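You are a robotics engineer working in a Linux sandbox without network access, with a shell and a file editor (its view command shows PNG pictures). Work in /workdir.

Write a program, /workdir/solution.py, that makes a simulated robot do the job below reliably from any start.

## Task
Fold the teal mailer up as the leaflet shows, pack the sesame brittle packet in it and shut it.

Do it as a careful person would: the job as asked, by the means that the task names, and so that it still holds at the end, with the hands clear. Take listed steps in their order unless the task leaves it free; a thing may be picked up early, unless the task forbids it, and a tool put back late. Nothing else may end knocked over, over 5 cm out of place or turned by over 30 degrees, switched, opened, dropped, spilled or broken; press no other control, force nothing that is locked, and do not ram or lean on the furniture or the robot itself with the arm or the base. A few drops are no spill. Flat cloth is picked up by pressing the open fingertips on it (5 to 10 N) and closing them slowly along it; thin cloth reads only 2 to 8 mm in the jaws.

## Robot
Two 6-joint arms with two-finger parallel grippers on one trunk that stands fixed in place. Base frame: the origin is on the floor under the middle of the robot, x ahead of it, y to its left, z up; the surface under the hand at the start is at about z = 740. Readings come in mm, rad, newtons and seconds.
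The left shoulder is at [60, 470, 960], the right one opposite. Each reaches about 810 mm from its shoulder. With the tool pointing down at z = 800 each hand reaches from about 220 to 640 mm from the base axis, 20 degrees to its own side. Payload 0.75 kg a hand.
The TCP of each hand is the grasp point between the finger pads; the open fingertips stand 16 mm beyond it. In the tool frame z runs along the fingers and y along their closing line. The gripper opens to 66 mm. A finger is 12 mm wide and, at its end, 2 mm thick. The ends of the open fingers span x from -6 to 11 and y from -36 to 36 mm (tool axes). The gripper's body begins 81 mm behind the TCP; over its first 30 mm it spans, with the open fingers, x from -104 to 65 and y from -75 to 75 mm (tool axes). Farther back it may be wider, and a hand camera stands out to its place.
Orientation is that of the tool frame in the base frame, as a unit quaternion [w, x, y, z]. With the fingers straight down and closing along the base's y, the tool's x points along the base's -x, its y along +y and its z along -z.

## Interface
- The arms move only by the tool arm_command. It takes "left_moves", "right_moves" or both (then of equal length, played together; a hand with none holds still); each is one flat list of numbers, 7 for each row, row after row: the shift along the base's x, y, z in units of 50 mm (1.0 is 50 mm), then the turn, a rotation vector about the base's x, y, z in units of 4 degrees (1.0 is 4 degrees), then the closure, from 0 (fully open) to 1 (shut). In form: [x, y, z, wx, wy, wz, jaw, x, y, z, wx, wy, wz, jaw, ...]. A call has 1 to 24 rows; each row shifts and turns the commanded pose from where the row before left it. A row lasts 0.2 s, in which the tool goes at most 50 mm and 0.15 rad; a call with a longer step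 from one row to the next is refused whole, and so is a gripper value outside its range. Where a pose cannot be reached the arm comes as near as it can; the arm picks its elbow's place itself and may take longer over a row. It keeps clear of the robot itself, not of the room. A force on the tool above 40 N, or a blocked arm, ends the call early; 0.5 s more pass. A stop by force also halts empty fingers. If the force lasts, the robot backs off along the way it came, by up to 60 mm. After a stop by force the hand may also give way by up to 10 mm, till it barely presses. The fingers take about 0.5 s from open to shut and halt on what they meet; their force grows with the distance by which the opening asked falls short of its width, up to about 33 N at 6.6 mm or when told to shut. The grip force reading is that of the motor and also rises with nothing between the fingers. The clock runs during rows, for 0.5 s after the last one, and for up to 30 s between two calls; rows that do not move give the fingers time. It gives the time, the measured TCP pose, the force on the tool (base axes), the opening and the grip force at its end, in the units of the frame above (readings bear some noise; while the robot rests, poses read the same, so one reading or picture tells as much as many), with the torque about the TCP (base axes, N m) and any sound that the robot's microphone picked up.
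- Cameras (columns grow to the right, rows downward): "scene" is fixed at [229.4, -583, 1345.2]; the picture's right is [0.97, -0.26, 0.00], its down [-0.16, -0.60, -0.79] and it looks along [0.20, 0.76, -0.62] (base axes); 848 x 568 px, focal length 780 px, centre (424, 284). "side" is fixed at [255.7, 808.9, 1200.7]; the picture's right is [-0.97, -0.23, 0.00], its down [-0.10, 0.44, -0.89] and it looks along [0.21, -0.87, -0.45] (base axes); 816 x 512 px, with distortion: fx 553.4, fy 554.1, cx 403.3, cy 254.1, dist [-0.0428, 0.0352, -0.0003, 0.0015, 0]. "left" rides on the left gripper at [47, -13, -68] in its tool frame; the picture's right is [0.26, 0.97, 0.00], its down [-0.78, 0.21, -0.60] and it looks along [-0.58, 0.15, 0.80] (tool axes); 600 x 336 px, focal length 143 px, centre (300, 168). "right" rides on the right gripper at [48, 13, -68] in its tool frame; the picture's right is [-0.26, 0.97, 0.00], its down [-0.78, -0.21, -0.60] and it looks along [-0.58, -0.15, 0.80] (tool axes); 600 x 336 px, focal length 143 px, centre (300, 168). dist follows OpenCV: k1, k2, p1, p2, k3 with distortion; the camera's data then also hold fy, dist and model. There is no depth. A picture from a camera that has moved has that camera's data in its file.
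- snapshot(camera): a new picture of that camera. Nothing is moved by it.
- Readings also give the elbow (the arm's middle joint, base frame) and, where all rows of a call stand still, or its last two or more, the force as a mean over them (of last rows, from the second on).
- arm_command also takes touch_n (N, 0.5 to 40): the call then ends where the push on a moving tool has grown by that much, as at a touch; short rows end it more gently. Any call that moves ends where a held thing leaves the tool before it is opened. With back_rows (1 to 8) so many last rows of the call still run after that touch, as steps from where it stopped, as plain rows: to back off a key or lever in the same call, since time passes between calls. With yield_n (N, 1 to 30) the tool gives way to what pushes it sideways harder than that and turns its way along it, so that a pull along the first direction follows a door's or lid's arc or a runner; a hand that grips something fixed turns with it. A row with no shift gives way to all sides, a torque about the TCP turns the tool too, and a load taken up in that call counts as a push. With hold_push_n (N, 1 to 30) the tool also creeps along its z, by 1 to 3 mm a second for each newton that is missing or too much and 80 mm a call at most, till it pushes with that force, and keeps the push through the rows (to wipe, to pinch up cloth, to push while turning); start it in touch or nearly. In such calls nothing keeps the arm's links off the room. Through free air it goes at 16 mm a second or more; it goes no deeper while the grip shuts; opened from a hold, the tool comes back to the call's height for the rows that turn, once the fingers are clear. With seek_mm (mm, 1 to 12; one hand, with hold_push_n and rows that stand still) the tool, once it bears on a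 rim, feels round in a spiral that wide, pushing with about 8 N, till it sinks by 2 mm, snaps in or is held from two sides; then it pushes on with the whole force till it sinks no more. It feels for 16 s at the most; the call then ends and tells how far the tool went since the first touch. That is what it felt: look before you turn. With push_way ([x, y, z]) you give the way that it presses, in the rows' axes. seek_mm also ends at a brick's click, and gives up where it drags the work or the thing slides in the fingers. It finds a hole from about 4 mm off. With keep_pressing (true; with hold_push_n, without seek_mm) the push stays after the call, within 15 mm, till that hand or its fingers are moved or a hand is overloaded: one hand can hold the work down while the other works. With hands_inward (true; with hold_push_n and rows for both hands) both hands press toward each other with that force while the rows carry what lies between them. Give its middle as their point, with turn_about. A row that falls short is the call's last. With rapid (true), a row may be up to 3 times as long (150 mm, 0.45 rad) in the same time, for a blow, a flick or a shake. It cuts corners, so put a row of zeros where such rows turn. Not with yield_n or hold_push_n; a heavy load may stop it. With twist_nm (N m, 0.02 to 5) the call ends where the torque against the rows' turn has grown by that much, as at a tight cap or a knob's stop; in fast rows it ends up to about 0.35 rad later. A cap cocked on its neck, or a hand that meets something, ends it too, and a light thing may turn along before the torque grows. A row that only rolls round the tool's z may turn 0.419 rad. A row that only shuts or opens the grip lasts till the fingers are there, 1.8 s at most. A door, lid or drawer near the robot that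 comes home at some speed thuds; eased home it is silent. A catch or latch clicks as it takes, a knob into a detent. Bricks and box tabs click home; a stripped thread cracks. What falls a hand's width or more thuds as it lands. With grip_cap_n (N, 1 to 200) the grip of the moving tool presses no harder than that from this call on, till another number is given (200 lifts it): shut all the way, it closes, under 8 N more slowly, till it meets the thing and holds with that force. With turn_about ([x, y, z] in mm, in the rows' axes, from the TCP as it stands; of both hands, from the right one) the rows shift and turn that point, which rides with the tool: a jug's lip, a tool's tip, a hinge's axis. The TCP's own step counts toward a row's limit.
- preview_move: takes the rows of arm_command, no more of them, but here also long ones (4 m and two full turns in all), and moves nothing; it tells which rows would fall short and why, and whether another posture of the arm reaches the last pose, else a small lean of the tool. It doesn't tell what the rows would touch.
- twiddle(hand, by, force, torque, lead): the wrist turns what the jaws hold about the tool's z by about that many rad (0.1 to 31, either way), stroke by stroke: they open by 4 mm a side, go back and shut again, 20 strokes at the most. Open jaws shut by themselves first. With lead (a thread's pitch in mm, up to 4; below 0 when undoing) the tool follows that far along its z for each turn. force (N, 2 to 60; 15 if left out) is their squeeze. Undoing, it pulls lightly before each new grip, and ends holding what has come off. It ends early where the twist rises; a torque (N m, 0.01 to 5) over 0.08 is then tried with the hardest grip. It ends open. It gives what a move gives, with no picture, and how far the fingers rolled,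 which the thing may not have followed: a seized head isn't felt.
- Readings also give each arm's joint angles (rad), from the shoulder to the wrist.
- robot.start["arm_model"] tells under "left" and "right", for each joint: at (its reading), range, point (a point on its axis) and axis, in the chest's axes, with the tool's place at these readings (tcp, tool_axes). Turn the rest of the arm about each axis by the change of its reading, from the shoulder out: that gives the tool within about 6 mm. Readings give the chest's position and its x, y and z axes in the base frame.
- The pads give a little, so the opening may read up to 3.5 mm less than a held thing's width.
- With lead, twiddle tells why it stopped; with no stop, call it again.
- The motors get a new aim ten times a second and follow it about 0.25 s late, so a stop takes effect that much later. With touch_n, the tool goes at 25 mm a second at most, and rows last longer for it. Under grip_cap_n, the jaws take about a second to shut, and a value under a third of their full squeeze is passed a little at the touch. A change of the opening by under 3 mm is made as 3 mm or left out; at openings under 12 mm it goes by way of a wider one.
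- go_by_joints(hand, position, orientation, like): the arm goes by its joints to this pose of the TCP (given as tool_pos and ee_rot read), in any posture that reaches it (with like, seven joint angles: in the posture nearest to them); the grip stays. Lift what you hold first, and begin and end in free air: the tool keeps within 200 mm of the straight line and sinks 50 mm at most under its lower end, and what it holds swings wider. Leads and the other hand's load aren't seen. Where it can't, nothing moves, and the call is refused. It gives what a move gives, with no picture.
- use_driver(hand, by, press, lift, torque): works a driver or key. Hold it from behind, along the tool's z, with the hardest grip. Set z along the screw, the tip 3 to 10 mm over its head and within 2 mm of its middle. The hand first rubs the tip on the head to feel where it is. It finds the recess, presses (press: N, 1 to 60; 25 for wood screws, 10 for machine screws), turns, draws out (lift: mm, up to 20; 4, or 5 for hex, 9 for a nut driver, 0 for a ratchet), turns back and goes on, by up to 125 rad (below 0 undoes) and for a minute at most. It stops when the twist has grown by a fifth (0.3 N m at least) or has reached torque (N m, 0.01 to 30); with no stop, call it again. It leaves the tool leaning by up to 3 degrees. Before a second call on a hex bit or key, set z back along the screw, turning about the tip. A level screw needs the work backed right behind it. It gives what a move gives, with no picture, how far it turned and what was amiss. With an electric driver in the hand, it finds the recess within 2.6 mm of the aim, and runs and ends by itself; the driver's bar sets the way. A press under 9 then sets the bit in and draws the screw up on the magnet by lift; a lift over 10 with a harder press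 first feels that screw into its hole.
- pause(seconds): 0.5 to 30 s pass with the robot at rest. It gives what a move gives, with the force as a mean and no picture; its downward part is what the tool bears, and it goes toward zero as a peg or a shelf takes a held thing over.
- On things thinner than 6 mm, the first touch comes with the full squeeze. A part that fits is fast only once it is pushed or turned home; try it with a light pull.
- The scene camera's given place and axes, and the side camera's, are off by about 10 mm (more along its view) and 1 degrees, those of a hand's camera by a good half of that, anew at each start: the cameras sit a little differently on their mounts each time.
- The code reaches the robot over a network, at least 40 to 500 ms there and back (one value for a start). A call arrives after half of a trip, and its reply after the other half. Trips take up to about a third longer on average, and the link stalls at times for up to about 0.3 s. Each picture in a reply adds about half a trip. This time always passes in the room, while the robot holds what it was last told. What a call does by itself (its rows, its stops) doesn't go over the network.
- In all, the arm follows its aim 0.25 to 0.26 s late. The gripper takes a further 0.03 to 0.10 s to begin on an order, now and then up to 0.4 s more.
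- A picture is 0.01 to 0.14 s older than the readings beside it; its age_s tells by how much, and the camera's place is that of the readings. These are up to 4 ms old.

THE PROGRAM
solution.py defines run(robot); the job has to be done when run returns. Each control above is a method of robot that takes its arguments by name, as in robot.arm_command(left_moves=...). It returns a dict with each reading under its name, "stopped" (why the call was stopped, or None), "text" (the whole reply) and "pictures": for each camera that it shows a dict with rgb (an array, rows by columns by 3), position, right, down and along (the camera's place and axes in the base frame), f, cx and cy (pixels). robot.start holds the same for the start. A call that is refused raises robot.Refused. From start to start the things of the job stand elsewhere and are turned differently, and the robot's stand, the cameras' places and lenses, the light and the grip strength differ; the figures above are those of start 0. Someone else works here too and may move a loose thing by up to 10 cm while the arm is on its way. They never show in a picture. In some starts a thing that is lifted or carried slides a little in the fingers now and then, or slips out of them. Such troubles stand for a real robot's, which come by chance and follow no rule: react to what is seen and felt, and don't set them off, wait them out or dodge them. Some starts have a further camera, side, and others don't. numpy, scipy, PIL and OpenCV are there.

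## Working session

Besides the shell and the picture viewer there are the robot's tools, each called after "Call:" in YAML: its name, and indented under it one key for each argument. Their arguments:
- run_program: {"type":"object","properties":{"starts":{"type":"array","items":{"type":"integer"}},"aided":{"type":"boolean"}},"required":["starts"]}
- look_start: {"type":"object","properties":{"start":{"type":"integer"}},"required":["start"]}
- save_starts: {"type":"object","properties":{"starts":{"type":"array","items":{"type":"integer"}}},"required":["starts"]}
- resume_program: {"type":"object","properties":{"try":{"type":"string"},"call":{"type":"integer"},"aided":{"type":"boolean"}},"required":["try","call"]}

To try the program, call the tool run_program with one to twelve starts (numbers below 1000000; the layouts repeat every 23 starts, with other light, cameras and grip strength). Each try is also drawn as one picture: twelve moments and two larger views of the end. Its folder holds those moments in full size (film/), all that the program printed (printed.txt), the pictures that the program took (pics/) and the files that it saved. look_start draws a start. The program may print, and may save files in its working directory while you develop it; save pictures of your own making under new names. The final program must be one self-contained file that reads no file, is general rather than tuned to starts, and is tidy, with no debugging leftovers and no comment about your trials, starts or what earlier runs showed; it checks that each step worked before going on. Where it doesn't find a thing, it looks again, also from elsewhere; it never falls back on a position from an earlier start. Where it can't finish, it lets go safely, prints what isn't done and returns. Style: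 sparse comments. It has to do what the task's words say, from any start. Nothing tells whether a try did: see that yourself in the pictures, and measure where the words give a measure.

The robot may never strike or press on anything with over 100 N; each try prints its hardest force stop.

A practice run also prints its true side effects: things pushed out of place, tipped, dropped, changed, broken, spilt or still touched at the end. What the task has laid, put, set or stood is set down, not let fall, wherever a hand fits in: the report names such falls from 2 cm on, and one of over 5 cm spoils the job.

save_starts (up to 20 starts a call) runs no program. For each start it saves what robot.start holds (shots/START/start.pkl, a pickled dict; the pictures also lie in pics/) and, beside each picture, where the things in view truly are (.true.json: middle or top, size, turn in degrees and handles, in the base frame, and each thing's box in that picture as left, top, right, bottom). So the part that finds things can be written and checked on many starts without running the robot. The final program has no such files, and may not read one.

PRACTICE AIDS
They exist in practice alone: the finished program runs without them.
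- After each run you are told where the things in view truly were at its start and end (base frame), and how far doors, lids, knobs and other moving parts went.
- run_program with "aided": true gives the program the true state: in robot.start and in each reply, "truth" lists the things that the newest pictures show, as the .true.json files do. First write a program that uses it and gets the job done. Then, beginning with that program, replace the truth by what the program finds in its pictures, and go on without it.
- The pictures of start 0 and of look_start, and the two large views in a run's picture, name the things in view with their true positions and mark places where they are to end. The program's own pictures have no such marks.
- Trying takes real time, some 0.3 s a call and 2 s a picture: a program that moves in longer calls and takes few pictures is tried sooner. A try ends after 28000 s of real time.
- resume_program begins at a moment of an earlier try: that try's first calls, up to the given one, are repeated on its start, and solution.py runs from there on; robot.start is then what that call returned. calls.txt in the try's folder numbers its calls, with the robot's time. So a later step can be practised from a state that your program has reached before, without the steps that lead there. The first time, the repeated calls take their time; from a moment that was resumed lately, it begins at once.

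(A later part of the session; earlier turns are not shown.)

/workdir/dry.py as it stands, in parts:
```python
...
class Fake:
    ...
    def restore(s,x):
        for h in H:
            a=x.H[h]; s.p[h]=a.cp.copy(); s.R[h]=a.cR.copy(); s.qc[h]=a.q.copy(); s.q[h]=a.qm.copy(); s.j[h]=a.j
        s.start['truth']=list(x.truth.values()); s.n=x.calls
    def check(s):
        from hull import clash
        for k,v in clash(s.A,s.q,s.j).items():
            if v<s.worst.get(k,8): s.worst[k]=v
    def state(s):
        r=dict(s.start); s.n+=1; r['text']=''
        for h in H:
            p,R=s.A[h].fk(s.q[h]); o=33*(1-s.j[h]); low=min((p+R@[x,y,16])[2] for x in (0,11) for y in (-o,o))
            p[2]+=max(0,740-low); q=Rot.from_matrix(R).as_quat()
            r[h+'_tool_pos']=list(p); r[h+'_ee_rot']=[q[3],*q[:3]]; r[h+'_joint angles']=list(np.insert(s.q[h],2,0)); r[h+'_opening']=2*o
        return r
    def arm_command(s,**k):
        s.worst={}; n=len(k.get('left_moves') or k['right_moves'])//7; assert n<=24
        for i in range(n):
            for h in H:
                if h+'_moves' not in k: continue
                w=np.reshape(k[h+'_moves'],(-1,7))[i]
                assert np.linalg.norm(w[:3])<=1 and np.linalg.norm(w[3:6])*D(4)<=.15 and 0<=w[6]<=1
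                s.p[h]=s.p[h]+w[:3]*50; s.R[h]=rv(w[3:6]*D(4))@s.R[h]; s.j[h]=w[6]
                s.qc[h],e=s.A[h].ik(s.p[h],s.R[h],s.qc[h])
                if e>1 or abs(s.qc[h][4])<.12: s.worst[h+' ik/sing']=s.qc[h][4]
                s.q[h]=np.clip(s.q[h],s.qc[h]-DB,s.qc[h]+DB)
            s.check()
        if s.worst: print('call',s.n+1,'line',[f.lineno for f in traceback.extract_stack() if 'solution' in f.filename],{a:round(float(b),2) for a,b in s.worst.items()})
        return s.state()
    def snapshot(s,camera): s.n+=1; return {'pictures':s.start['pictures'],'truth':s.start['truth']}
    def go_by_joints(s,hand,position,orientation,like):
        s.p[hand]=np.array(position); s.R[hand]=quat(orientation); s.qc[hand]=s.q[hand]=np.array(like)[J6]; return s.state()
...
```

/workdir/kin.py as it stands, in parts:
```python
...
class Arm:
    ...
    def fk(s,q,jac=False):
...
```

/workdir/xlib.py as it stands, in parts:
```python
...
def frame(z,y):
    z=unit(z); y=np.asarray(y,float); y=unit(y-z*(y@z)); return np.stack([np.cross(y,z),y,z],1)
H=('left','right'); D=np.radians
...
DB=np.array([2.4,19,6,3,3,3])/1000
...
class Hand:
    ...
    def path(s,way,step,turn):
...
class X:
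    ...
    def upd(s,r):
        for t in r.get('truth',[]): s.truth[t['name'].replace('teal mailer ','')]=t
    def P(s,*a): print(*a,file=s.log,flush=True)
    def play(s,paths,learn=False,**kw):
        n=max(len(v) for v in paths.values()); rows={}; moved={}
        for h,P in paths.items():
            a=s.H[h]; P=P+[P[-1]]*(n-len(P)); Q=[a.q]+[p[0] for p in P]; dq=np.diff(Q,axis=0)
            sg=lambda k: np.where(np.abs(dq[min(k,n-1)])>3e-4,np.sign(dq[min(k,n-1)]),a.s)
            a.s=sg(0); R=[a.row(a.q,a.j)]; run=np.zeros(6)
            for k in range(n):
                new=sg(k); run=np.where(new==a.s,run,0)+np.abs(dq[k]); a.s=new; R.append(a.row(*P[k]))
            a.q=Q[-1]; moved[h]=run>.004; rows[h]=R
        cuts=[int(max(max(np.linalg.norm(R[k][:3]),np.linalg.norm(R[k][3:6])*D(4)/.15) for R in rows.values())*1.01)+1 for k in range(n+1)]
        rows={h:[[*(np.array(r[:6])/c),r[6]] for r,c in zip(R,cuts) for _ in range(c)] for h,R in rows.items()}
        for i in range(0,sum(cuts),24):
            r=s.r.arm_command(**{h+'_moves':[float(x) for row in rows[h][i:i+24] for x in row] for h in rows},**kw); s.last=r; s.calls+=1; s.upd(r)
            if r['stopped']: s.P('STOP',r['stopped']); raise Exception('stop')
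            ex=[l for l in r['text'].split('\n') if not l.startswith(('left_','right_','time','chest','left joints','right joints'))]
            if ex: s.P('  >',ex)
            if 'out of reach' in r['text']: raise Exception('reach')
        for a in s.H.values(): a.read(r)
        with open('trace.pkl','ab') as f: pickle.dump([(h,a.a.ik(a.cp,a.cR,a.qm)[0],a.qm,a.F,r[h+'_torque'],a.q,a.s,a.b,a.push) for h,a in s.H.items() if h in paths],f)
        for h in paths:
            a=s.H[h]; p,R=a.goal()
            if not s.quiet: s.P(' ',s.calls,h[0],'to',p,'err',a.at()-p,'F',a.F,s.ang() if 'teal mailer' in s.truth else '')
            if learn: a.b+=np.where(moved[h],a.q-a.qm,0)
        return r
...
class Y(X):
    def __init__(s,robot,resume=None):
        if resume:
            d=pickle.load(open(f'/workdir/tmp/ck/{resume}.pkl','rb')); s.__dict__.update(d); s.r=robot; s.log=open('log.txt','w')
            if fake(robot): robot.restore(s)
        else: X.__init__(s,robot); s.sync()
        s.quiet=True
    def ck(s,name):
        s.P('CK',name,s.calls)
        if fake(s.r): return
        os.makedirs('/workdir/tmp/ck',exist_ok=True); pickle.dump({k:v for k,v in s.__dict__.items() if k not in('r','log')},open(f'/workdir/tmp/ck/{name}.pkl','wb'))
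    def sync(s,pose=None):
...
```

```bash
cd /workdir; cat > tmp/a4.py <<'E'
import sys,glob; sys.path.insert(0,'/workdir')
from xlib import *
for f in sorted(glob.glob('runs/*/cal.pkl')):
    m,out=pickle.load(open(f,'rb')); print(f)
    for h in H:
        A=Arm({'arm_model':m},h); o=[r for r in out if r[0]==h]; print(h)
        for a,b in zip(o[::2],o[1::2]):
            ea,eb=(a[1]-a[2])*1000,(b[1]-b[2])*1000; p,R,J,P=A.fk(a[1],True)
            print(p.round(),'r',int(np.hypot(*(P[4]-P[1])[:2])),'b',((ea+eb)/2).round(),'db',((ea-eb)/2*a[3]).round(1))
E
python3 tmp/a4.py | sed 's/\. / /g; s/  */ /g'
```

```text
runs/025_start19/cal.pkl
left
[337 196 932.] r 383 b [ 1 -20 -6 -1 2 3.] db [ 3 17.4 2.1 3.5 -2.5 3.5]
[309 166 867.] r 298 b [ -2 -16 -6 1 4 2.] db [ 3.7 14.8 7.3 5.1 2.5 0.1]
[401 137 870.] r 394 b [ -0 -21 -5 2 -0 -1.] db [ 1.6 17.4 9 9.1 4.9 10.7]
[483 162 856.] r 460 b [ -1 -25 -7 0 3 0.] db [ 4 18.5 6.2 1.7 5 4 ]
[511 243 856.] r 490 b [ 0 -26 -6 2 -2 -1.] db [ 1.6 20.1 7.5 2.5 1.3 3.3]
[420 163 869.] r 478 b [ 1 -26 -3 -1 -3 3.] db [ 3 18.3 5.9 1.2 4.4 0.8]
[409 326 871.] r 360 b [ 1 -19 -4 2 -1 1.] db [ 3.4 17.2 9.3 2.8 6 4.1]
[289 300 884.] r 279 b [ -1 -14 -4 4 -3 -1.] db [ 1.8 13.6 5.5 1.1 4.9 1.5]
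[427 183 970.] r 489 b [ -1 -29 -0 6 -3 -0.] db [ 2.2 16.3 2.4 3.6 7.7 1.9]
[525 208 959.] r 454 b [ 0 -25 -4 2 -2 1.] db [ 3 19 9.1 0.2 7.2 0.8]
[327 150 978.] r 341 b [ 0 -19 -5 -2 -3 4.] db [ 2.9 16.3 8.5 3.3 2 5 ]
[282 166 979.] r 332 b [ 2 -18 -6 -1 -0 5.] db [ 3.5 13.7 5.4 4.4 3.2 2.3]
[452 143 878.] r 396 b [ -0 -22 -7 -7 0 10.] db [ 5.4 15.8 5.4 10.4 7.6 10.6]
[381 209 863.] r 422 b [ 1 -23 -3 6 1 1.] db [ 3.7 17.8 6.8 4.8 4.5 -1.3]
right
[ 337 -196 932.] r 383 b [ -1 -21 -4 1 -3 -2.] db [ 1.9 17.7 8.7 2 5.7 1.9]
[ 309 -166 867.] r 298 b [ -0 -17 -5 1 1 4.] db [ 2.8 17 8.7 4 4.9 -1.8]
[ 401 -137 870.] r 394 b [ -0 -22 -7 1 3 1.] db [ 2 19.7 10.8 10.6 6.6 8.7]
[ 483 -162 856.] r 460 b [ -1 -23 -6 6 1 -3.] db [ 2.3 20.6 7.8 5 4.8 3.4]
[ 511 -243 856.] r 490 b [ -2 -26 -4 5 -3 -1.] db [ 1.6 23.6 4.3 2.8 4.6 4 ]
[ 420 -163 869.] r 478 b [ -0 -28 -2 -1 -5 1.] db [ 1.8 24.2 12.4 2.3 9.4 3.1]
[ 409 -326 871.] r 360 b [ -1 -20 -3 3 -2 0.] db [ 4.4 18.2 9.8 3.9 9.6 3.3]
[ 289 -300 884.] r 279 b [ 2 -17 -4 -1 -4 6.] db [ 0.1 14.5 7.1 5.7 5.7 7.3]
[ 427 -183 970.] r 489 b [ 1 -26 -6 4 0 4.] db [ 0.8 18.9 2.8 6.2 8.7 -1.9]
[ 525 -208 959.] r 454 b [ -0 -25 -4 5 -3 1.] db [ 2.1 20.7 7.9 2.8 4.5 0.1]
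[ 327 -150 978.] r 341 b [ 3 -16 -9 -6 4 6.] db [ 2.2 18.3 8.3 2.9 1.9 3.4]
[ 282 -166 979.] r 332 b [ 1 -16 -7 -0 -0 4.] db [ 0.7 17.3 7.7 -0.8 2.9 6.1]
[ 452 -143 878.] r 396 b [ 2 -24 -3 -2 -7 6.] db [ 4.1 19.6 8 6.7 7.6 7 ]
[ 381 -209 863.] r 422 b [ 1 -23 -5 5 2 2.] db [ 2.3 19.9 5.4 3.8 2.1 1.5]
runs/025_start3/cal.pkl
left
[337 196 932.] r 383 b [ 0 -16 -10 2 5 -2.] db [ 3.2 18.5 8.3 2.6 2.5 6.4]
[309 166 867.] r 298 b [ -1 -17 -5 3 1 -3.] db [ 4.6 17.8 6.8 1.8 0.5 7 ]
[401 137 870.] r 394 b [ -1 -21 -9 1 3 -1.] db [ 2.9 19.5 8.3 4.6 4.1 5.7]
[483 162 856.] r 460 b [ -1 -24 -7 4 3 -1.] db [ 1.9 21.1 7.5 2.4 2.3 2.1]
[511 243 856.] r 490 b [ -1 -26 -7 3 -1 -1.] db [ 2.3 22.9 7.5 2.6 4.5 4.1]
[420 163 869.] r 478 b [ -1 -25 -5 2 -2 3.] db [ 1.6 21.4 7.1 2.7 2.7 0.9]
[409 326 871.] r 360 b [ -1 -19 -5 4 1 1.] db [ 3.2 15.6 5.8 3.3 2.8 2 ]
[289 300 884.] r 279 b [ 0 -14 -6 1 -0 2.] db [ 3.3 17.6 5.3 -1 7 0.6]
[427 183 970.] r 489 b [ -0 -28 -1 4 -3 0.] db [ 1.4 20.4 3.3 5.5 5.9 -0.8]
[525 208 959.] r 454 b [ 1 -25 -5 2 -4 2.] db [ 3.8 22.3 10.9 5.7 8 7.6]
[327 150 978.] r 341 b [ 4 -17 -9 -8 4 8.] db [ 2.1 17.4 6.4 3.8 5 4.4]
[282 166 979.] r 332 b [ 0 -18 -5 -0 -2 2.] db [ 1.9 17.5 7.6 1.1 2.9 3.1]
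[452 143 878.] r 396 b [ -1 -22 -6 2 0 3.] db [ 4.9 19.4 6.4 7.2 6.8 5.9]
[381 209 863.] r 422 b [ 1 -22 -9 3 3 3.] db [ 2.8 20.3 5.6 2.3 1.5 1.1]
right
[ 337 -196 932.] r 383 b [ -0 -20 -4 1 -2 -2.] db [ 4 17.4 8.6 5 3.9 6.3]
[ 309 -166 867.] r 298 b [ 0 -18 -3 5 -2 -8.] db [ 2.9 16.3 5.1 -4.6 0.5 4.9]
[ 401 -137 870.] r 394 b [ -1 -21 -7 4 2 -5.] db [ 2 20.9 10.2 6.4 3.6 8 ]
[ 483 -162 856.] r 460 b [ -1 -25 -8 3 3 -2.] db [ 2.2 20.9 7.5 0.1 4.6 4.8]
[ 511 -243 856.] r 491 b [ -1 -26 -8 3 0 1.] db [ 1.6 18.7 13.8 2.8 -0.5 3.7]
[ 420 -163 869.] r 478 b [ 0 -24 -7 -1 -0 4.] db [ 2 19.9 5.5 6 1.5 1.9]
[ 409 -326 871.] r 360 b [ -1 -18 -4 6 -0 -0.] db [ 4.6 19.2 10.2 3.9 8.4 4.7]
[ 289 -300 884.] r 279 b [ 2 -14 -8 -1 2 6.] db [ 1.8 15.8 7 0.5 5.2 2.6]
[ 427 -183 970.] r 489 b [ 0 -24 -8 4 2 2.] db [ 2.6 20.4 3.5 3.8 9.8 2.5]
[ 525 -208 959.] r 454 b [ 2 -27 -2 -0 -7 5.] db [ 2.3 23.5 12.6 -0.6 8.2 -0.2]
[ 327 -150 978.] r 341 b [ 0 -18 -7 -3 -0 2.] db [ 4 17.9 7.2 0.8 6.8 1 ]
[ 282 -166 979.] r 332 b [ 1 -17 -7 -2 -2 5.] db [ 4.3 17.5 9.4 4.4 5.1 0.6]
[ 452 -143 878.] r 396 b [ -0 -23 -4 6 -4 1.] db [ 4.9 19.4 8.5 9.5 6.6 9.4]
[ 381 -209 863.] r 422 b [ 0 -22 -7 4 4 1.] db [ 4.5 19.6 6.6 5.1 4.8 3 ]
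```

```bash
cd /workdir; cat > core.py <<'E'
import numpy as np
from scipy.spatial.transform import Rotation

TABLE = 740.0
HANDS = ("left", "right")
DOWN = np.array([0.0, 0.0, -1.0])
TIP = np.array([5.5, 0.0, 16.0])
JAW = np.array([0.0, 33.0, 0.0])


class Trouble(Exception):
    """A step did not go as meant; the caller may look again and repeat it."""


def unit(v):
    v = np.asarray(v, float)
    return v / np.linalg.norm(v)


def turn(rotvec):
    return Rotation.from_rotvec(rotvec).as_matrix()


def rotvec(R):
    return Rotation.from_matrix(R).as_rotvec()


def about_z(degrees):
    return turn([0, 0, np.radians(degrees)])


def cos_sin(degrees):
    return np.cos(np.radians(degrees)), np.sin(np.radians(degrees))


def wrap(degrees):
    return (degrees + 180) % 360 - 180


def tool_axes(lean_x, lean_y, camera):
    """Fingers down, the hand leaning by these degrees, its camera side toward that azimuth."""
    z = -unit([np.tan(np.radians(lean_x)), np.tan(np.radians(lean_y)), 1])
    x = np.array([*cos_sin(camera), 0])
    x = unit(x - z * (x @ z))
    return np.stack([x, np.cross(z, x), z], 1)


class Arm:
    """Kinematics of one arm, in the six joints that move."""

    MOVING = [0, 1, 3, 4, 5, 6]

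    def __init__(self, start, name):
        model, chest = start["arm_model"][name], np.array([0, 0, 960.0])
        self.q0 = np.array(model["at"])[self.MOVING]
        self.range = np.array(model["range"])[self.MOVING]
        self.points = np.array(model["point"])[self.MOVING] + chest
        self.axes = np.array([unit(a) for a in model["axis"]])[self.MOVING]
        self.cross = [np.cross(np.eye(3), a) for a in self.axes]
        self.p0 = np.array(model["tcp"]) + chest
        self.R0 = Rotation.from_matrix(np.array(model["tool_axes"]).T).as_matrix()

    def chain(self, q):
        R, t, axes, points = np.eye(3), np.zeros(3), [], []
        for axis, point, K, d in zip(self.axes, self.points, self.cross, q - self.q0):
            axes.append(R @ axis)
            points.append(R @ point + t)
            r = np.eye(3) + np.sin(d) * K + (1 - np.cos(d)) * K @ K
            t, R = t + R @ (point - r @ point), R @ r
        return R @ self.p0 + t, R @ self.R0, np.array(axes), np.array(points)

    def pose(self, q):
        return self.chain(q)[:2]

    def solve(self, p, R, q):
        for _ in range(60):
            p1, R1, axes, points = self.chain(q)
            miss = np.r_[p - p1, 200 * rotvec(R @ R1.T)]
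            if np.abs(miss).max() < 0.02:
                break
            J = np.vstack([np.cross(axes, p1 - points).T, 200 * axes.T])
            step = np.linalg.solve(J.T @ J + 4 * np.eye(6), J.T @ miss)
            q = np.clip(q + step * min(1, 0.3 / np.abs(step).max()), *self.range.T)
        return q, np.linalg.norm(miss)

    def posture(self, p, R):
        """Joints for a pose with the wrist unflipped, or None."""
        heading = np.arctan2(*(p - self.points[0])[1::-1]) - np.arctan2(*(self.p0 - self.points[0])[1::-1])
        for roll in (0, 2, -2):
            seed = np.array([self.q0[0] + heading * self.axes[0, 2], 0.6, 1.2, 0, 1.3, roll])
            q, miss = self.solve(p, R, seed)
            if miss < 1 and abs(q[3]) < 2 and q[4] > 0.15:
                return q
        return None


class Hand:
    """Turns wanted joint angles into rows that make up for the soft joints' sag and friction."""

    STIFFNESS = np.array([220, 235, 260, 75, 100, 30.0])

    def __init__(self, start, name):
        self.name, self.arm = name, Arm(start, name)
        self.read(start)
        self.q = self.measured.copy()
        self.sent = (self.p, self.R)
        self.sense, self.bias, self.push = np.zeros(6), np.zeros(6), np.zeros(3)
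        self.tip, self.jaw = TIP, 0.0

    def read(self, reply):
        w, x, y, z = reply[self.name + "_ee_rot"]
        self.p = np.array(reply[self.name + "_tool_pos"], float)
        self.R = Rotation.from_quat([x, y, z, w]).as_matrix()
        self.force = np.array(reply[self.name + "_wrist_force"], float)
        self.opening = reply[self.name + "_opening"]
        self.measured = self.arm.solve(self.p, self.R, np.array(reply[self.name + "_joint angles"])[Arm.MOVING])[0]

    def at(self):
        return self.p + self.R @ self.tip

    def aim(self):
        p, R = self.arm.pose(self.q)
        return p + R @ self.tip, R

    def command(self, q):
        p, R, axes, points = self.arm.chain(q)
        reach = np.hypot(*(points[4] - points[1])[:2])
        sag = np.array([0, -0.055 * reach, -5.5, 2, 0, 1.5])
        friction = np.array([2.8, 9 + 0.024 * reach, 7.3, 3.5, 4.7, 3.5])
        load = np.cross(axes, p + R @ self.tip - points) @ self.push / self.STIFFNESS
        return self.arm.pose(q + self.bias + (sag + friction * self.sense + load) / 1000)

    def row(self, q, jaw, push):
        self.q, self.jaw, self.push = q, jaw, push
        (p0, R0), (p, R) = self.sent, self.command(q)
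        self.sent = (p, R)
        return np.r_[(p - p0) / 50, rotvec(R @ R0.T) / np.radians(4), jaw]

    def anchor(self, push=(0, 0, 0)):
        """Take the measured pose as the aim after the robot has moved its own command."""
        self.row(self.measured.copy(), self.jaw, np.array(push, float))

    def line(self, way, step):
        """Joint path through waypoints (tip, axes, jaw, push); what is None or left out stays."""
        now, q, path = [*self.aim(), self.jaw, self.push], self.q, []
        for point in way:
            new = [old if v is None else np.asarray(v, float) for v, old in zip([*point, None, None, None], now)]
            shift, spin = new[0] - now[0], rotvec(new[1] @ now[1].T)
            n = int(max((np.linalg.norm(shift) + 20 * np.linalg.norm(spin)) / step, np.linalg.norm(spin) / 0.1)) + 1
            for k in np.arange(1, n + 1) / n:
                R = turn(spin * k) @ now[1]
                q, miss = self.arm.solve(now[0] + shift * k - R @ self.tip, R, q)
                if miss > 1:
                    raise Trouble(f"the {self.name} arm cannot reach {np.round(new[0])}")
                path.append((q, float(now[2] + (new[2] - now[2]) * k), now[3] + (new[3] - now[3]) * k))
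            now = new
        return path

    def swing(self, tip, R, jaw):
        """Joint path straight to a pose, for travel through free air."""
        goal = self.arm.posture(tip - R @ self.tip, R)
        if goal is None:
            raise Trouble(f"the {self.name} arm cannot reach {np.round(tip)}")
        n = int(np.max(np.abs(goal - self.q) / [0.07, 0.07, 0.08, 0.12, 0.12, 0.13])) + 2
        return [(self.q + (goal - self.q) * k / n, jaw, np.zeros(3)) for k in range(1, n + 1)]


class Rig:
    """Both hands and the calls that move them."""

    def __init__(self, robot):
        self.robot = robot
        self.left, self.right = self.hands = [Hand(robot.start, name) for name in HANDS]

    def take(self, reply):
        for hand in self.hands:
            hand.read(reply)
        return reply

    def play(self, paths, learn=False, **options):
        n = max(len(path) for path in paths.values())
        rows, settled = {}, {}
        for hand, path in paths.items():
            path = [(hand.q, hand.jaw, hand.push)] + path + [path[-1]] * (n - len(path))
            steps = np.diff([q for q, _, _ in path], axis=0)
            rows[hand], run = [], np.zeros(6)
            for point, step in zip(path, [steps[0], *steps]):
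                sense = np.where(np.abs(step) > 3e-4, np.sign(step), hand.sense)
                run = np.where(sense == hand.sense, run, 0) + np.abs(step)
                hand.sense = sense
                rows[hand].append(hand.row(*point))
            settled[hand] = run > 0.008
        size = np.max([np.maximum(np.linalg.norm(r[:, :3], axis=1), np.linalg.norm(r[:, 3:6], axis=1) / 2.14)
                       for r in map(np.array, rows.values())], axis=0)
        cuts = (size * 1.01).astype(int) + 1
        for hand in rows:
            rows[hand] = np.array(rows[hand])
            rows[hand][:, :6] /= cuts[:, None]
            rows[hand] = np.repeat(rows[hand], cuts, axis=0)
        for first in range(0, cuts.sum(), 24):
            moves = {hand.name + "_moves": r[first:first + 24].ravel().tolist() for hand, r in rows.items()}
            reply = self.take(self.robot.arm_command(**moves, **options))
            if reply["stopped"] or "out of reach" in reply["text"]:
                for hand in rows:
                    hand.q, hand.sent, hand.push = hand.measured.copy(), (hand.p, hand.R), np.zeros(3)
                    hand.jaw = float(rows[hand][first, 6])
                raise Trouble(reply["stopped"] or "an arm fell short")
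        if learn:
            for hand in paths:
                hand.bias += 0.8 * np.where(settled[hand], hand.q - hand.measured, 0)
        return reply

    def move(self, hand, *way, step=20, **options):
        return self.play({hand: hand.line(way, step)}, **options)

    def press(self, hand, direction, force, rows=10, **options):
        """Creep along a direction till the hand pushes with that force."""
        direction = unit(direction)
        self.move(hand, *[()] * rows, hold_push_n=force, push_way=direction.tolist(), **options)
        hand.anchor(direction * force)

    def start_at(self, hand, tip, R):
        hand.q = hand.arm.posture(tip - R @ hand.tip, R)
        hand.sense = np.sign(hand.q - hand.measured)
        p, R = hand.sent = hand.command(hand.q)
        x, y, z, w = Rotation.from_matrix(R).as_quat().tolist()
        self.take(self.robot.go_by_joints(hand=hand.name, position=p.tolist(), orientation=[w, x, y, z],
                                          like=np.insert(hand.q, 2, 0).tolist()))
E
python3 - <<'E'
import sys,pickle; sys.path.insert(0,'/workdir')
from core import *
st=pickle.load(open('/workdir/shots/19/start.pkl','rb')); np.set_printoptions(precision=2,suppress=True)
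for h in HANDS:
    a=Arm(st,h); print(a.axes[0],a.range.T)
    for cam in (0,45,90,135,180,-135,-90,-45):
        print(h,cam,a.posture(np.array([400,0,800.]),tool_axes(0,30 if h=='left' else -30,cam)))
E
```

```text
[ 0.  0. -1.] [[-3.05 -1.82  0.03 -3.05 -1.83 -3.05]
 [ 3.05  1.22  3.11  3.05  2.2   3.05]]
left 0 [ 0.83  0.76  1.38  0.57  0.68 -2.71]
left 45 [ 0.83  0.76  1.38  0.57  0.68 -1.99]
left 90 [ 0.83  0.76  1.38  0.57  0.68 -1.13]
left 135 [ 0.83  0.76  1.38  0.57  0.68 -0.28]
left 180 [0.83 0.76 1.38 0.57 0.68 0.43]
left -135 [0.83 0.76 1.38 0.57 0.68 1.15]
left -90 [0.83 0.76 1.38 0.57 0.68 2.  ]
left -45 [0.83 0.76 1.38 0.57 0.68 2.86]
[0. 0. 1.] [[-3.05 -1.82  0.03 -3.05 -1.83 -3.05]
 [ 3.05  1.22  3.11  3.05  2.2   3.05]]
right 0 [ 0.83  0.76  1.38  0.57  0.68 -2.71]
right 45 [0.83 0.76 1.38 0.57 0.68 2.86]
right 90 [0.83 0.76 1.38 0.57 0.68 2.  ]
right 135 [0.83 0.76 1.38 0.57 0.68 1.15]
right 180 [0.83 0.76 1.38 0.57 0.68 0.43]
right -135 [ 0.83  0.76  1.38  0.57  0.68 -0.28]
right -90 [ 0.83  0.76  1.38  0.57  0.68 -1.13]
right -45 [ 0.83  0.76  1.38  0.57  0.68 -1.99]/workdir/core.py:17: RuntimeWarning: invalid value encountered in divide
  return v / np.linalg.norm(v)
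```

```bash
cd /workdir; python3 - <<'E'
s=open('core.py').read()
s=s.replace('np.array([unit(a) for a in model["axis"]])[self.MOVING]','np.array([unit(model["axis"][j]) for j in self.MOVING])')
open('core.py','w').write(s)
E
cat > steps.py <<'E'
from core import *


class Hinge:
    """A crease, seen from the place on it where a finger works: points by angle and radius."""

    def __init__(self, point, out, up=(0, 0, 1)):
        self.point, self.out, self.up = (np.array(v, float) for v in (point, out, up))

    def along(self, angle):
        c, s = cos_sin(angle)
        return c * self.out + s * self.up

    def at(self, angle, radius):
        return self.point + radius * self.along(angle)

    def force(self, angle, inward, around):
        return -inward * self.along(angle) + around * self.along(angle + 90)


class Job(Rig):
    HOME = {"left": (330, 270, 990), "right": (330, -230, 990)}

    def __init__(self, robot):
        super().__init__(robot)
        self.pose = None

    def way(self, vector):
        return about_z(self.pose[2]) @ np.asarray(vector, float)

    def place(self, point):
        return np.array([*self.pose[:2], TABLE]) + self.way(point)

    def local(self, hand):
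        return about_z(-self.pose[2]) @ (hand.at() - self.place((0, 0, 0)))

    def axes(self, lean_u, lean_v, camera):
        return self.way(tool_axes(lean_u, lean_v, camera))

    def go(self, hand, *way, **options):
        """Move through waypoints (tip, axes, jaw, push) given in the mailer's frame."""
        def world(point=None, axes=None, jaw=None, push=None):
            return (None if point is None else self.place(point), None if axes is None else self.axes(*axes),
                    jaw, None if push is None else self.way(push))
        return self.move(hand, *[world(*w) for w in way], **options)

    def enter(self, hand, point, axes, jaw, tip, height=130, via=(0, 0), clear=14):
        """Travel to a place high over a point and come down to just above it."""
        hand.tip, point = tip, np.array(point, float)
        high = np.array([point[0] + via[0], point[1] + via[1], height])
        low = np.array([high[0], high[1], point[2] + clear + 25])
        self.play({hand: hand.swing(self.place(high), self.axes(*axes), jaw)})
        self.go(hand, (low,), (point + [0, 0, clear],), step=25, learn=True)

    def leave(self, hand, height=130, via=(0, 0)):
        here = self.local(hand)
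        self.go(hand, (here + [0, 0, 4], None, None, (0, 0, 0)), (here + [*via, 25],),
                ((here[0] + via[0], here[1] + via[1], height),), step=30, learn=True)

    def home(self, *hands):
        for hand in hands:
            hand.tip = TIP
        self.play({h: h.swing(np.array(self.HOME[h.name]), tool_axes(0, 0, 180), 0) for h in hands}, learn=True)

    def hold(self, hand, point, axes, force=15, **entry):
        self.enter(hand, (*point, 3), axes, 1, TIP, **entry)
        self.go(hand, ((*point, 7),), step=6)
        self.press(hand, DOWN, force, keep_pressing=True)
        self.note("hold", hand)

    def outer_finger(self, hinge, lean):
        """Axes and fingertip with which the open hand's outer finger works on an edge."""
        camera = np.degrees(np.arctan2(*hinge.out[1::-1])) + 90
        if abs(wrap(camera + self.pose[2] - 180)) > 90:
            return (*hinge.out[:2] * lean, camera + 180), TIP - JAW
        return (*hinge.out[:2] * lean, camera), TIP + JAW

    def peel(self, hand, hinge, length, angle, inward, around, curl=0):
        """Press a fingertip against a flat panel's edge and raise it by friction till the crease gives."""
        axes, tip = self.outer_finger(hinge, 20)
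        self.enter(hand, hinge.at(0, length + 10), axes, 0, tip)
        self.go(hand, (hinge.at(0, length + 10) + [0, 0, 5],), step=6)
        self.press(hand, DOWN, 3)
        hinge.point[2] = self.local(hand)[2]
        self.note("landed", hand)
        self.go(hand, (hinge.at(0, length - 5), None, None, (0, 0, -1)), step=3)
        hand.anchor(hand.push)
        edge = (self.local(hand) - hinge.point) @ hinge.out
        self.note("edge", hand)

        def on_edge(a, inward=0.0, around=0.0, gap=0.0):
            return hinge.at(a, edge - curl * a * a + gap), None, None, hinge.force(a, inward, around)
        self.go(hand, on_edge(0, inward), on_edge(0, inward))
        for part in np.array_split(np.linspace(0, angle, 13)[1:], 3):
            self.go(hand, *[on_edge(a, inward, around * min(1, a / 14)) for a in part], step=7)
            self.note("peel", hand)
        self.go(hand, on_edge(angle * 0.7, inward / 2), on_edge(angle * 0.45), on_edge(angle * 0.3, gap=4),
                on_edge(angle * 0.3, gap=16), step=8)
        self.note("peeled", hand)
        return edge

    def sweep(self, hand, hinge, edge, angles, around, overlap=14, lean=28):
        """Slip the outer finger under a raised edge and carry the panel round."""
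        axes = self.outer_finger(hinge, lean)[0]
        self.go(hand, (hinge.at(0, edge + 14) + [0, 0, 8], axes), (hinge.at(0, edge + 10) + [0, 0, 2.5],), step=8)
        self.go(hand, (hinge.at(0, edge - overlap / 2) + [0, 0, 2.5],), step=5)
        self.note("under", hand)
        start = 5
        for end in angles:
            self.go(hand, *[(hinge.at(a, edge - overlap), None, None, hinge.force(a, 0, around))
                            for a in np.linspace(start, end, 5)[1:]], step=15)
            self.note(f"sweep {end}", hand)
            start = end
E
cat > dev.py <<'E'
import sys,os,pickle; sys.path.insert(0,'/workdir')
from steps import *
np.set_printoptions(precision=1,suppress=True,linewidth=200)
AB={'front wall':'F','back wall':'B','lid':'lid','tuck flap':'T'}
for w,k in (('left','-'),('right','+')):
    AB.update({f'{w} front ear':'fe'+k,f'{w} back ear':'be'+k,f'{w} outer wall':'o'+k,f'{w} wall top':'t'+k,f'{w} inner wall':'i'+k,f'{w} lid wing':'w'+k})
class Spy:
    def __init__(s,r,d): s.r=r; s.d=d; s.start=r.start; s.Refused=r.Refused
    def __getattr__(s,k):
        def f(*a,**kw):
            r=getattr(s.r,k)(*a,**kw); s.d.calls+=1; s.d.upd(r)
            ex=[l for l in r.get('text','').split('\n') if l and not l.startswith(('left_','right_','time','chest','left joints','right joints'))]
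            if ex and k!='snapshot': s.d.P('  >',s.d.calls,ex)
            return r
        return f
class Dev(Job):
    def __init__(s,robot,resume=None):
        s.fake=type(robot).__name__=='Fake'; log=open('log.txt','w')
        if resume:
            s.__dict__.update(pickle.load(open(f'/workdir/tmp/ck/{resume}.pkl','rb')))
            if s.fake: robot.restore(s)
        else:
            s.calls=0; s.truth={}; s.upd(robot.start); Job.__init__(s,robot); s.sync()
        s.log=log; s.robot=Spy(robot,s); robot.job=s if s.fake else None
    def upd(s,r):
        for t in r.get('truth',[]): s.truth[t['name'].replace('teal mailer ','')]=t
    def P(s,*a): print(*a,file=s.log,flush=True)
    def true_pose(s): m=s.truth['teal mailer']; return np.array([*m['centre'][:2],m['yaw']],float)
    def sync(s,expect=None):
        if s.fake and s.pose is not None:
            if expect is not None: s.pose=np.array(expect,float)
        else: s.pose=s.true_pose()
    def angles(s): return {AB[k]:v['now'] for k,v in s.truth.items() if k in AB and 'now' in v}
    def note(s,tag,hand=None):
        t=s.truth['teal mailer'].get('tilt')
        s.P(s.calls,tag,' '.join(f'{k}={v:.0f}' for k,v in sorted(s.angles().items()) if abs(v)>1.4),'@',*s.true_pose().astype(int),*(['tilt',t] if t else []),*([s.local(hand),'F',(about_z(-s.pose[2])@hand.force).round().astype(int)] if hand else []))
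    def snap(s,c):
        r=s.robot.snapshot(camera=c); return r['pictures'][c]
    def ck(s,name):
        s.P('CK',name,s.calls,os.getcwd())
        if not s.fake: pickle.dump({k:v for k,v in s.__dict__.items() if k not in('robot','log','fake')},open(f'/workdir/tmp/ck/{name}.pkl','wb'))
E
python3 - <<'E'
s=open('/workdir/dry.py').read()
s=s.replace('''        for h in H:
            a=x.H[h]; s.p[h]=a.cp.copy(); s.R[h]=a.cR.copy(); s.qc[h]=a.q.copy(); s.q[h]=a.qm.copy(); s.j[h]=a.j
''','''        for a in x.hands:
            h=a.name; s.p[h],s.R[h]=a.sent; s.qc[h]=a.q.copy(); s.q[h]=a.measured.copy(); s.j[h]=a.jaw
''')
s=s.replace("s.q[h]=np.clip(s.q[h],s.qc[h]-DB,s.qc[h]+DB)","s.q[h]=s.lag(h)")
s=s.replace("    def check(s):","""    def lag(s,h):
        P=s.A[h].fk(s.q[h],True)[3]; r=np.hypot(*(P[4]-P[1])[:2]); b=np.array([0,-.055*r,-5.5,2,0,1.5])/1000; d=np.array([2.8,9+.024*r,7.3,3.5,4.7,3.5])/1000
        return np.clip(s.q[h],s.qc[h]-b-d,s.qc[h]-b+d)
    def check(s):""")
s=s.replace("r['text']=''","r['text']=''; r['stopped']=None")
open('/workdir/dry.py','w').write(s)
s=open('/workdir/dev.py').read()
s=s.replace("; robot.job=s if s.fake else None","\n        if s.fake: robot.job=s")
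open('/workdir/dev.py','w').write(s)
E
cat > solution.py <<'E'
import sys; sys.path.insert(0,'/workdir')
from dev import *
def run(robot):
    j=Dev(robot); L,R=j.hands
    for h in j.hands: j.start_at(h,np.array(j.HOME[h.name]),tool_axes(0,0,180))
    # drag
    pts={L:np.array([-10,150.]),R:np.array([10,-40.])}
    for h in j.hands:
        lean=(0,20 if h is L else -25,180); j.enter(h,(*pts[h],3),lean,1,TIP); j.go(h,((*pts[h],7),),step=6)
    goal=np.array([385,50,-20.])
    for it in range(3):
        p0=j.pose.copy(); d=goal-p0; 
        if it: 
            if np.abs(d).max()<5: break
        paths={}
        for h in j.hands:
            a=j.local(h); way=[]
            for k in np.linspace(0,1,7)[1:]:
                p=p0+d*k; way.append((np.array([*p[:2],TABLE])+about_z(p[2])@a,))
            paths[h]=h.line(way,10)
        if not it: j.play({h:h.line([()]*8,10) for h in j.hands},hold_push_n=4,push_way=[0,0,-1])
        j.play(paths,hold_push_n=4,push_way=[0,0,-1])
        for h in j.hands: h.anchor((0,0,-4))
        j.sync(goal); j.note('drag',L)
    for h in j.hands: j.leave(h)
    j.sync(); j.ck('c')
    j.hold(L,(-30,20),(0,40,180),18)
    j.peel(R,Hinge((-30,-54,0),(0,-1,0)),54,42,13,6.5)
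    j.leave(R); j.leave(L); j.sync(); j.note('front'); j.ck('d')
E
python3 dry.py 19
```

```text
Traceback (most recent call last):
  File "/workdir/dry.py", line 52, in <module>
    f=Fake(int(sys.argv[1])); runpy.run_path('/workdir/solution.py')['run'](f); print('dry ok',f.n)
                              ~~~~~~~~~~~~~~~~~~~~~~~~~~~~~~~~~~~~~~~~~~~~~^^^
  File "/workdir/solution.py", line 21, in run
    if not it: j.play({h:h.line([()]*8,10) for h in j.hands},hold_push_n=4,push_way=[0,0,-1])
                         ~~~~~~^^^^^^^^^^^
  File "/workdir/core.py", line 155, in line
    path.append((q, float(now[2] + (new[2] - now[2]) * k), now[3] + (new[3] - now[3]) * k))
                                                                     ~~~^^^
IndexError: list index out of range
```

```bash
cd /workdir; sed -i 's/zip(\[\*point, None, None, None\], now)/zip([*point, *[None] * 4], now)/' core.py; python3 dry.py 19
```

```text
dry ok 28
```

Call:
run_program:
  starts: [19]
  aided: true

```text
start 19: the program ran to its end; ended at 60 s after 30 calls; force stops 0; side effects: none; picture: runs/026_start19/film.png
truly, at the start (base frame, mm): teal mailer middle [420.0, -13.0, 741.0], turned 4.0 degrees; sesame brittle packet middle [466.0, -183.0, 753.0], turned -156.0 degrees; teal mailer inside top [420.0, -9.0, 743.0], turned 4.0 degrees; pleated sleeve middle [505.0, -400.0, 782.0], turned 90.0 degrees; carbon cartridge middle [395.0, -365.0, 776.0], turned 90.0 degrees; teal mailer left lid wing middle [315.0, 141.0, 741.0], turned to 0.0 degrees (shut 90.0, open 0.0); teal mailer left back ear middle [309.0, 59.0, 741.0], turned to 0.0 degrees (shut 90.0, open 0.0); teal mailer lid middle [409.0, 146.0, 741.0], turned to -0.0 degrees (shut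 90.0, open 0.0); teal mailer back wall middle [414.0, 67.0, 741.0], turned to -0.0 degrees (shut 90.0, open 0.0); teal mailer tuck flap middle [404.0, 221.0, 741.0], turned to -0.0 degrees (shut 90.0, open 0.0); teal mailer left outer wall middle [308.0, -21.0, 741.0], turned to -0.0 degrees (shut 90.0, open 0.0); teal mailer left wall top middle [278.0, -23.0, 741.0], turned to 0.0 degrees (shut 90.0, open 0.0); teal mailer left inner wall middle [249.0, -25.0, 741.0], turned to 0.0 degrees (shut 90.0, open 0.0); teal mailer right lid wing middle [502.0, 154.0, 741.0], turned to 0.0 degrees (shut 90.0, open 0.0); teal mailer right back ear middle [520.0, 73.0, 741.0], turned to 0.0 degrees (shut 90.0, open 0.0); filter lever middle [286.0, -360.0, 749.0], turned -120.0 degrees
truly, at the end (base frame, mm): teal mailer middle [406.0, 40.0, 742.0], turned -14.0 degrees; sesame brittle packet middle [466.0, -183.0, 753.0], turned -156.0 degrees; teal mailer inside top [407.0, 43.0, 743.0], turned -14.0 degrees; teal mailer front wall middle [387.0, -38.0, 742.0], turned to 0.2 degrees (shut 90.0, open 0.0); teal mailer back wall middle [425.0, 118.0, 742.0], turned to 0.0 degrees (shut 90.0, open 0.0); teal mailer left front ear middle [284.0, -12.0, 742.0], turned to 0.0 degrees (shut 90.0, open 0.0); teal mailer left back ear middle [322.0, 142.0, 742.0], turned to 0.1 degrees (shut 90.0, open 0.0); teal mailer left outer wall middle [296.0, 67.0, 742.0], turned to 0.0 degrees (shut 90.0, open 0.0); teal mailer lid middle [444.0, 194.0, 742.0], turned to -0.0 degrees (shut 90.0, open 0.0); teal mailer left wall top middle [267.0, 74.0, 742.0], turned to 0.0 degrees (shut 90.0, open 0.0); teal mailer right back ear middle [528.0, 91.0, 742.0], turned to 0.1 degrees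 (shut 90.0, open 0.0); teal mailer right outer wall middle [515.0, 13.0, 742.0], turned to 0.1 degrees (shut 90.0, open 0.0); teal mailer right front ear middle [490.0, -63.0, 742.0], turned to 0.0 degrees (shut 90.0, open 0.0); teal mailer left lid wing middle [353.0, 218.0, 742.0], turned to 0.1 degrees (shut 90.0, open 0.0); teal mailer left inner wall middle [239.0, 81.0, 742.0], turned to 0.0 degrees (shut 90.0, open 0.0); teal mailer right wall top middle [544.0, 6.0, 742.0], turned to -0.0 degrees (shut 90.0, open 0.0)
truly, parts that move: teal mailer left lid wing turns from 90 (shut) to 0 (open) degrees: 0 at the start, 0 to 0.1 on the way, 0.1 at the end; teal mailer left back ear turns from 90 (shut) to 0 (open) degrees: 0 at the start, 0 to 0.1 on the way, 0.1 at the end; teal mailer lid turns from 90 (shut) to 0 (open) degrees: -0 at the start, -0.1 to -0 on the way, -0 at the end; teal mailer back wall turns from 90 (shut) to 0 (open) degrees: -0 at the start, -0 to -0 on the way, 0 at the end; teal mailer tuck flap turns from 90 (shut) to 0 (open) degrees: -0 at the start, -0 to 0.2 on the way, 0.2 at the end; teal mailer left outer wall turns from 90 (shut) to 0 (open) degrees: -0 at the start, -0 to -0 on the way, 0 at the end; teal mailer left wall top turns from 90 (shut) to 0 (open) degrees: 0 at the start, 0 to 0 on the way, 0 at the end; teal mailer left inner wall turns from 90 (shut) to 0 (open) degrees: 0 at the start, 0 to 0 on the way, 0 at the end
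```

```bash
cd /workdir; cat > lg <<'E'
#!/bin/bash
R=$(ls -d /workdir/runs/* | tail -1); cut -c1-${1:-230} $R/log.txt
E
chmod +x lg; ./lg
```

```text
10 drag  @ 414 27 -8 [ -5.8 157.5   2. ] F [ 2 -3  7]
11 drag  @ 405 41 -12 [ -4.1 158.1   1.9] F [ 7 -7  6]
12 drag  @ 401 46 -14 [ -4.6 157.6   2. ] F [ 3 -7  9]
CK c 14 /workdir/runs/026_start19
18 hold  @ 405 41 -14 [-19.8  17.7   0.6] F [-11   6  21]
22 landed  @ 405 40 -14 [ -30.4 -119.     0.5] F [-1 -1  6]
23 edge  @ 405 40 -14 [-30.9 -99.9   4.8] F [ -3 -10   3]
25 peel  @ 405 40 -14 [-28.6 -77.6  29.7] F [-1 -2 -7]
26 peel  @ 405 40 -14 [-30.2 -76.6  34.9] F [ 0 -1 -6]
27 peel  @ 405 40 -14 [-31.1 -74.   39.9] F [ -3 -10   2]
28 peeled  @ 406 40 -14 [ -28.3 -112.7   14.6] F [ 4 12 -6]
30 front  @ 406 40 -14
CK d 30 /workdir/runs/026_start19
```

```bash
cd /workdir; python3 - <<'E'
s=open('core.py').read()
i=s.index('    def anchor('); k=s.index('    def line(')
s=s[:i]+'''    def give(self, force):
        """How far the fingertip yields to a force."""
        p, R, axes, points = self.arm.chain(self.q)
        J = np.cross(axes, p + R @ self.tip - points)
        return J.T @ (J @ force / self.STIFFNESS) / 1000

'''+s[k:]
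i=s.index('    def press('); k=s.index('    def start_at(')
s=s[:i]+'''    def press(self, hand, force, *way, rows=10, step=3, **options):
        """Have the robot keep up a push (a vector), at rest or along a way, and take over where it ends."""
        force = np.asarray(force, float)
        creep = unit(hand.give(force))
        self.move(hand, *way, *[()] * rows, step=step, hold_push_n=float(force @ creep), push_way=creep.tolist(),
                  **options)
        hand.q, hand.push = hand.measured.copy(), force
        shift = (hand.command(hand.q)[0] - hand.sent[0]) @ force / (creep @ force)
        hand.sent = (hand.sent[0] + shift * creep, hand.sent[1])

'''+s[k:]
open('core.py','w').write(s)
s=open('steps.py').read()
s=s.replace("self.press(hand, DOWN, force, keep_pressing=True)","self.press(hand, DOWN * force, keep_pressing=True)")
s=s.replace('''        self.press(hand, DOWN, 3)
''','''        self.press(hand, DOWN * 3)
''')
s=s.replace('''        self.go(hand, (hinge.at(0, length - 5), None, None, (0, 0, -1)), step=3)
        hand.anchor(hand.push)
''','''        self.press(hand, DOWN * 3, (self.place(hinge.at(0, length - 9)),), rows=2)
''')
s+='''
    def drag(self, spots, goal):
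        """Slide the flat blank to a pose under two fingertips."""
        for hand, (point, axes) in spots.items():
            self.enter(hand, (*point, 3), axes, 1, TIP, height=70)
            self.go(hand, ((*point, 7),), step=6)
        for hand in spots:
            self.press(hand, DOWN * 7, rows=7)
        change = np.array([*(goal[:2] - self.pose[:2]), wrap(goal[2] - self.pose[2])])
        poses = self.pose + change * np.linspace(0, 1, 9)[:, None]
        ways = {}
        for hand in spots:
            track = np.array([[*p[:2], TABLE] + about_z(p[2]) @ self.local(hand) for p in poses])
            pulls = [3.5 * unit(d) + DOWN * 7 for d in np.diff(track, axis=0)]
            ways[hand] = [(track[0], None, None, pulls[0])] + [(p, None, None, f) for p, f in zip(track[1:], pulls)]
        longest = max(np.linalg.norm(w[-1][0] - w[-2][0]) for w in ways.values())
        self.play({h: h.line([w[0]], 9) + [r for a, b in zip(w, w[1:]) for r in [None]][:0] + h.line(w, 1e3)[1:] for h, w in ways.items()})
        self.pose = poses[-1]
        self.note("dragged", hand)
        self.play({h: h.line([(h.at(), None, None, DOWN * 4), (h.at() - DOWN * 8, None, None, (0, 0, 0)), (h.at() - DOWN * 50,)], 12)
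                   for h in spots})
'''
s=s.replace("poses = self.pose + change * np.linspace(0, 1, 9)[:, None]","n = int(np.linalg.norm(change[:2]) / 9 + abs(change[2]) / 4) + 3\n        poses = self.pose + change * np.linspace(0, 1, n)[:, None]")
s=s.replace('''        longest = max(np.linalg.norm(w[-1][0] - w[-2][0]) for w in ways.values())
        self.play({h: h.line([w[0]], 9) + [r for a, b in zip(w, w[1:]) for r in [None]][:0] + h.line(w, 1e3)[1:] for h, w in ways.items()})
''','''        self.play({hand: hand.line(way, 50) for hand, way in ways.items()})
''')
open('steps.py','w').write(s)
E
cat > solution.py <<'E'
import sys; sys.path.insert(0,'/workdir')
from dev import *
def run(robot):
    j=Dev(robot); L,R=j.hands
    for h in j.hands: j.start_at(h,np.array(j.HOME[h.name]),tool_axes(0,0,180))
    goal=np.array([385,50,-20.])
    j.drag({L:((-10,150),(0,20,180)),R:((10,-40),(0,-25,180))},goal)
    j.leave(L); j.leave(R); j.snap('scene'); j.sync(); j.note('drag'); j.ck('c')
    j.hold(L,(-30,20),(0,40,180),18); j.sync()
    j.peel(R,Hinge((-30,-54,0),(0,-1,0)),54,42,13,6.5)
    j.leave(R); j.leave(L); j.sync(); j.note('front'); j.ck('d')
E
python3 dry.py 19
```

```text
dry ok 31
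```

Call:
run_program:
  starts: [19]
  aided: true

```text
start 19: the program crashed; ended at 51 s after 26 calls; force stops 1, the hardest at 40 N; side effects: gift mailer is still touched; picture: runs/027_start19/film.png
truly, at the start (base frame, mm): teal mailer middle [420.0, -13.0, 741.0], turned 4.0 degrees; sesame brittle packet middle [466.0, -183.0, 753.0], turned -156.0 degrees; teal mailer inside top [420.0, -9.0, 743.0], turned 4.0 degrees; pleated sleeve middle [505.0, -400.0, 782.0], turned 90.0 degrees; carbon cartridge middle [395.0, -365.0, 776.0], turned 90.0 degrees; teal mailer left lid wing middle [315.0, 141.0, 741.0], turned to 0.0 degrees (shut 90.0, open 0.0); teal mailer left back ear middle [309.0, 59.0, 741.0], turned to 0.0 degrees (shut 90.0, open 0.0); teal mailer lid middle [409.0, 146.0, 741.0], turned to -0.0 degrees (shut 90.0, open 0.0); teal mailer back wall middle [414.0, 67.0, 741.0], turned to -0.0 degrees (shut 90.0, open 0.0); teal mailer tuck flap middle [404.0, 221.0, 741.0], turned to -0.0 degrees (shut 90.0, open 0.0); teal mailer left outer wall middle [308.0, -21.0, 741.0], turned to -0.0 degrees (shut 90.0, open 0.0); teal mailer left wall top middle [278.0, -23.0, 741.0], turned to 0.0 degrees (shut 90.0, open 0.0); teal mailer left inner wall middle [249.0, -25.0, 741.0], turned to 0.0 degrees (shut 90.0, open 0.0); teal mailer right lid wing middle [502.0, 154.0, 741.0], turned to 0.0 degrees (shut 90.0, open 0.0); teal mailer right back ear middle [520.0, 73.0, 741.0], turned to 0.0 degrees (shut 90.0, open 0.0); filter lever middle [286.0, -360.0, 749.0], turned -120.0 degrees
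truly, at the end (base frame, mm): teal mailer middle [404.0, 43.0, 741.0], turned -10.0 degrees; sesame brittle packet middle [466.0, -183.0, 753.0], turned -156.0 degrees; teal mailer inside top [404.0, 47.0, 743.0], turned -10.0 degrees; teal mailer front wall middle [390.0, -36.0, 741.0], turned to -0.0 degrees (shut 90.0, open 0.0); teal mailer back wall middle [418.0, 122.0, 742.0], turned to 0.1 degrees (shut 90.0, open 0.0); teal mailer left front ear middle [285.0, -17.0, 742.0], turned to 0.0 degrees (shut 90.0, open 0.0); teal mailer left outer wall middle [293.0, 62.0, 742.0], turned to 0.8 degrees (shut 90.0, open 0.0); teal mailer left back ear middle [313.0, 139.0, 742.0], turned to 0.1 degrees (shut 90.0, open 0.0); teal mailer left wall top middle [263.0, 67.0, 742.0], turned to -0.0 degrees (shut 90.0, open 0.0); teal mailer lid middle [431.0, 200.0, 742.0], turned to -0.2 degrees (shut 90.0, open 0.0); teal mailer right front ear middle [494.0, -54.0, 742.0], turned to 0.0 degrees (shut 90.0, open 0.0); teal mailer right back ear middle [522.0, 102.0, 742.0], turned to 0.1 degrees (shut 90.0, open 0.0); teal mailer right outer wall middle [514.0, 23.0, 742.0], turned to 0.1 degrees (shut 90.0, open 0.0); teal mailer left lid wing middle [339.0, 217.0, 742.0], turned to 0.1 degrees (shut 90.0, open 0.0); teal mailer left inner wall middle [235.0, 72.0, 743.0], turned to -0.0 degrees (shut 90.0, open 0.0); teal mailer right wall top middle [544.0, 18.0, 742.0], turned to -0.0 degrees (shut 90.0, open 0.0)
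truly, parts that move: teal mailer left lid wing turns from 90 (shut) to 0 (open) degrees: 0 at the start, 0 to 0.1 on the way, 0.1 at the end; teal mailer left back ear turns from 90 (shut) to 0 (open) degrees: 0 at the start, 0 to 0.1 on the way, 0.1 at the end; teal mailer lid turns from 90 (shut) to 0 (open) degrees: -0 at the start, -0.2 to -0 on the way, -0.2 at the end; teal mailer back wall turns from 90 (shut) to 0 (open) degrees: -0 at the start, -0 to 0.1 on the way, 0.1 at the end; teal mailer tuck flap turns from 90 (shut) to 0 (open) degrees: -0 at the start, -0 to 0.1 on the way, 0.1 at the end; teal mailer left outer wall turns from 90 (shut) to 0 (open) degrees: -0 at the start, -0 to 0.8 on the way, 0.8 at the end; teal mailer left wall top turns from 90 (shut) to 0 (open) degrees: 0 at the start, 0 to 0 on the way, -0 at the end; teal mailer left inner wall turns from 90 (shut) to 0 (open) degrees: 0 at the start, 0 to 0 on the way, -0 at the end
Traceback (most recent call last):
  File "solution.py", line 10, in run
    j.peel(R,Hinge((-30,-54,0),(0,-1,0)),54,42,13,6.5)
    ~~~~~~^^^^^^^^^^^^^^^^^^^^^^^^^^^^^^^^^^^^^^^^^^^^
  File "/workdir/steps.py", line 94, in peel
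    self.go(hand, *[on_edge(a, inward, around * min(1, a / 14)) for a in part], step=7)
    ~~~~~~~^^^^^^^^^^^^^^^^^^^^^^^^^^^^^^^^^^^^^^^^^^^^^^^^^^^^^^^^^^^^^^^^^^^^^^^^^^^^
  File "/workdir/steps.py", line 45, in go
    return self.move(hand, *[world(*w) for w in way], **options)
           ~~~~~~~~~^^^^^^^^^^^^^^^^^^^^^^^^^^^^^^^^^^^^^^^^^^^^
  File "/workdir/core.py", line 216, in move
    return self.play({hand: hand.line(way, step)}, **options)
           ~~~~~~~~~^^^^^^^^^^^^^^^^^^^^^^^^^^^^^^^^^^^^^^^^^
  File "/workdir/core.py", line 209, in play
    raise Trouble(reply["stopped"] or "an arm fell short")
core.Trouble: stopped in row 5 (left hand): the force on the tool passed its limit at 40 N (the readings are from after the stop); the commanded pose is now the measured one
```

```bash
cd /workdir; ./lg
```

```text
11 dragged  @ 402 39 -10 [ 15.6 -41.3   2.9] F [  0 -16  16]
15 drag  @ 402 40 -11
CK c 15 /workdir/runs/027_start19
19 hold  @ 402 40 -11 [-29.6  18.4   0.7] F [ 3 -1 20]
23 landed  @ 402 40 -11 [ -31.3 -120.9    0.3] F [-3 -4  5]
24 edge  @ 402 40 -11 [ -27.2 -106.5    0.3] F [ -8 -24  14]
  > 26 ['stops so far: 1, the hardest at 40 N', 'stopped in row 5 (left hand): the force on the tool passed its limit at 40 N (the readings are from after the stop); the commanded pose is now the measured one']
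```

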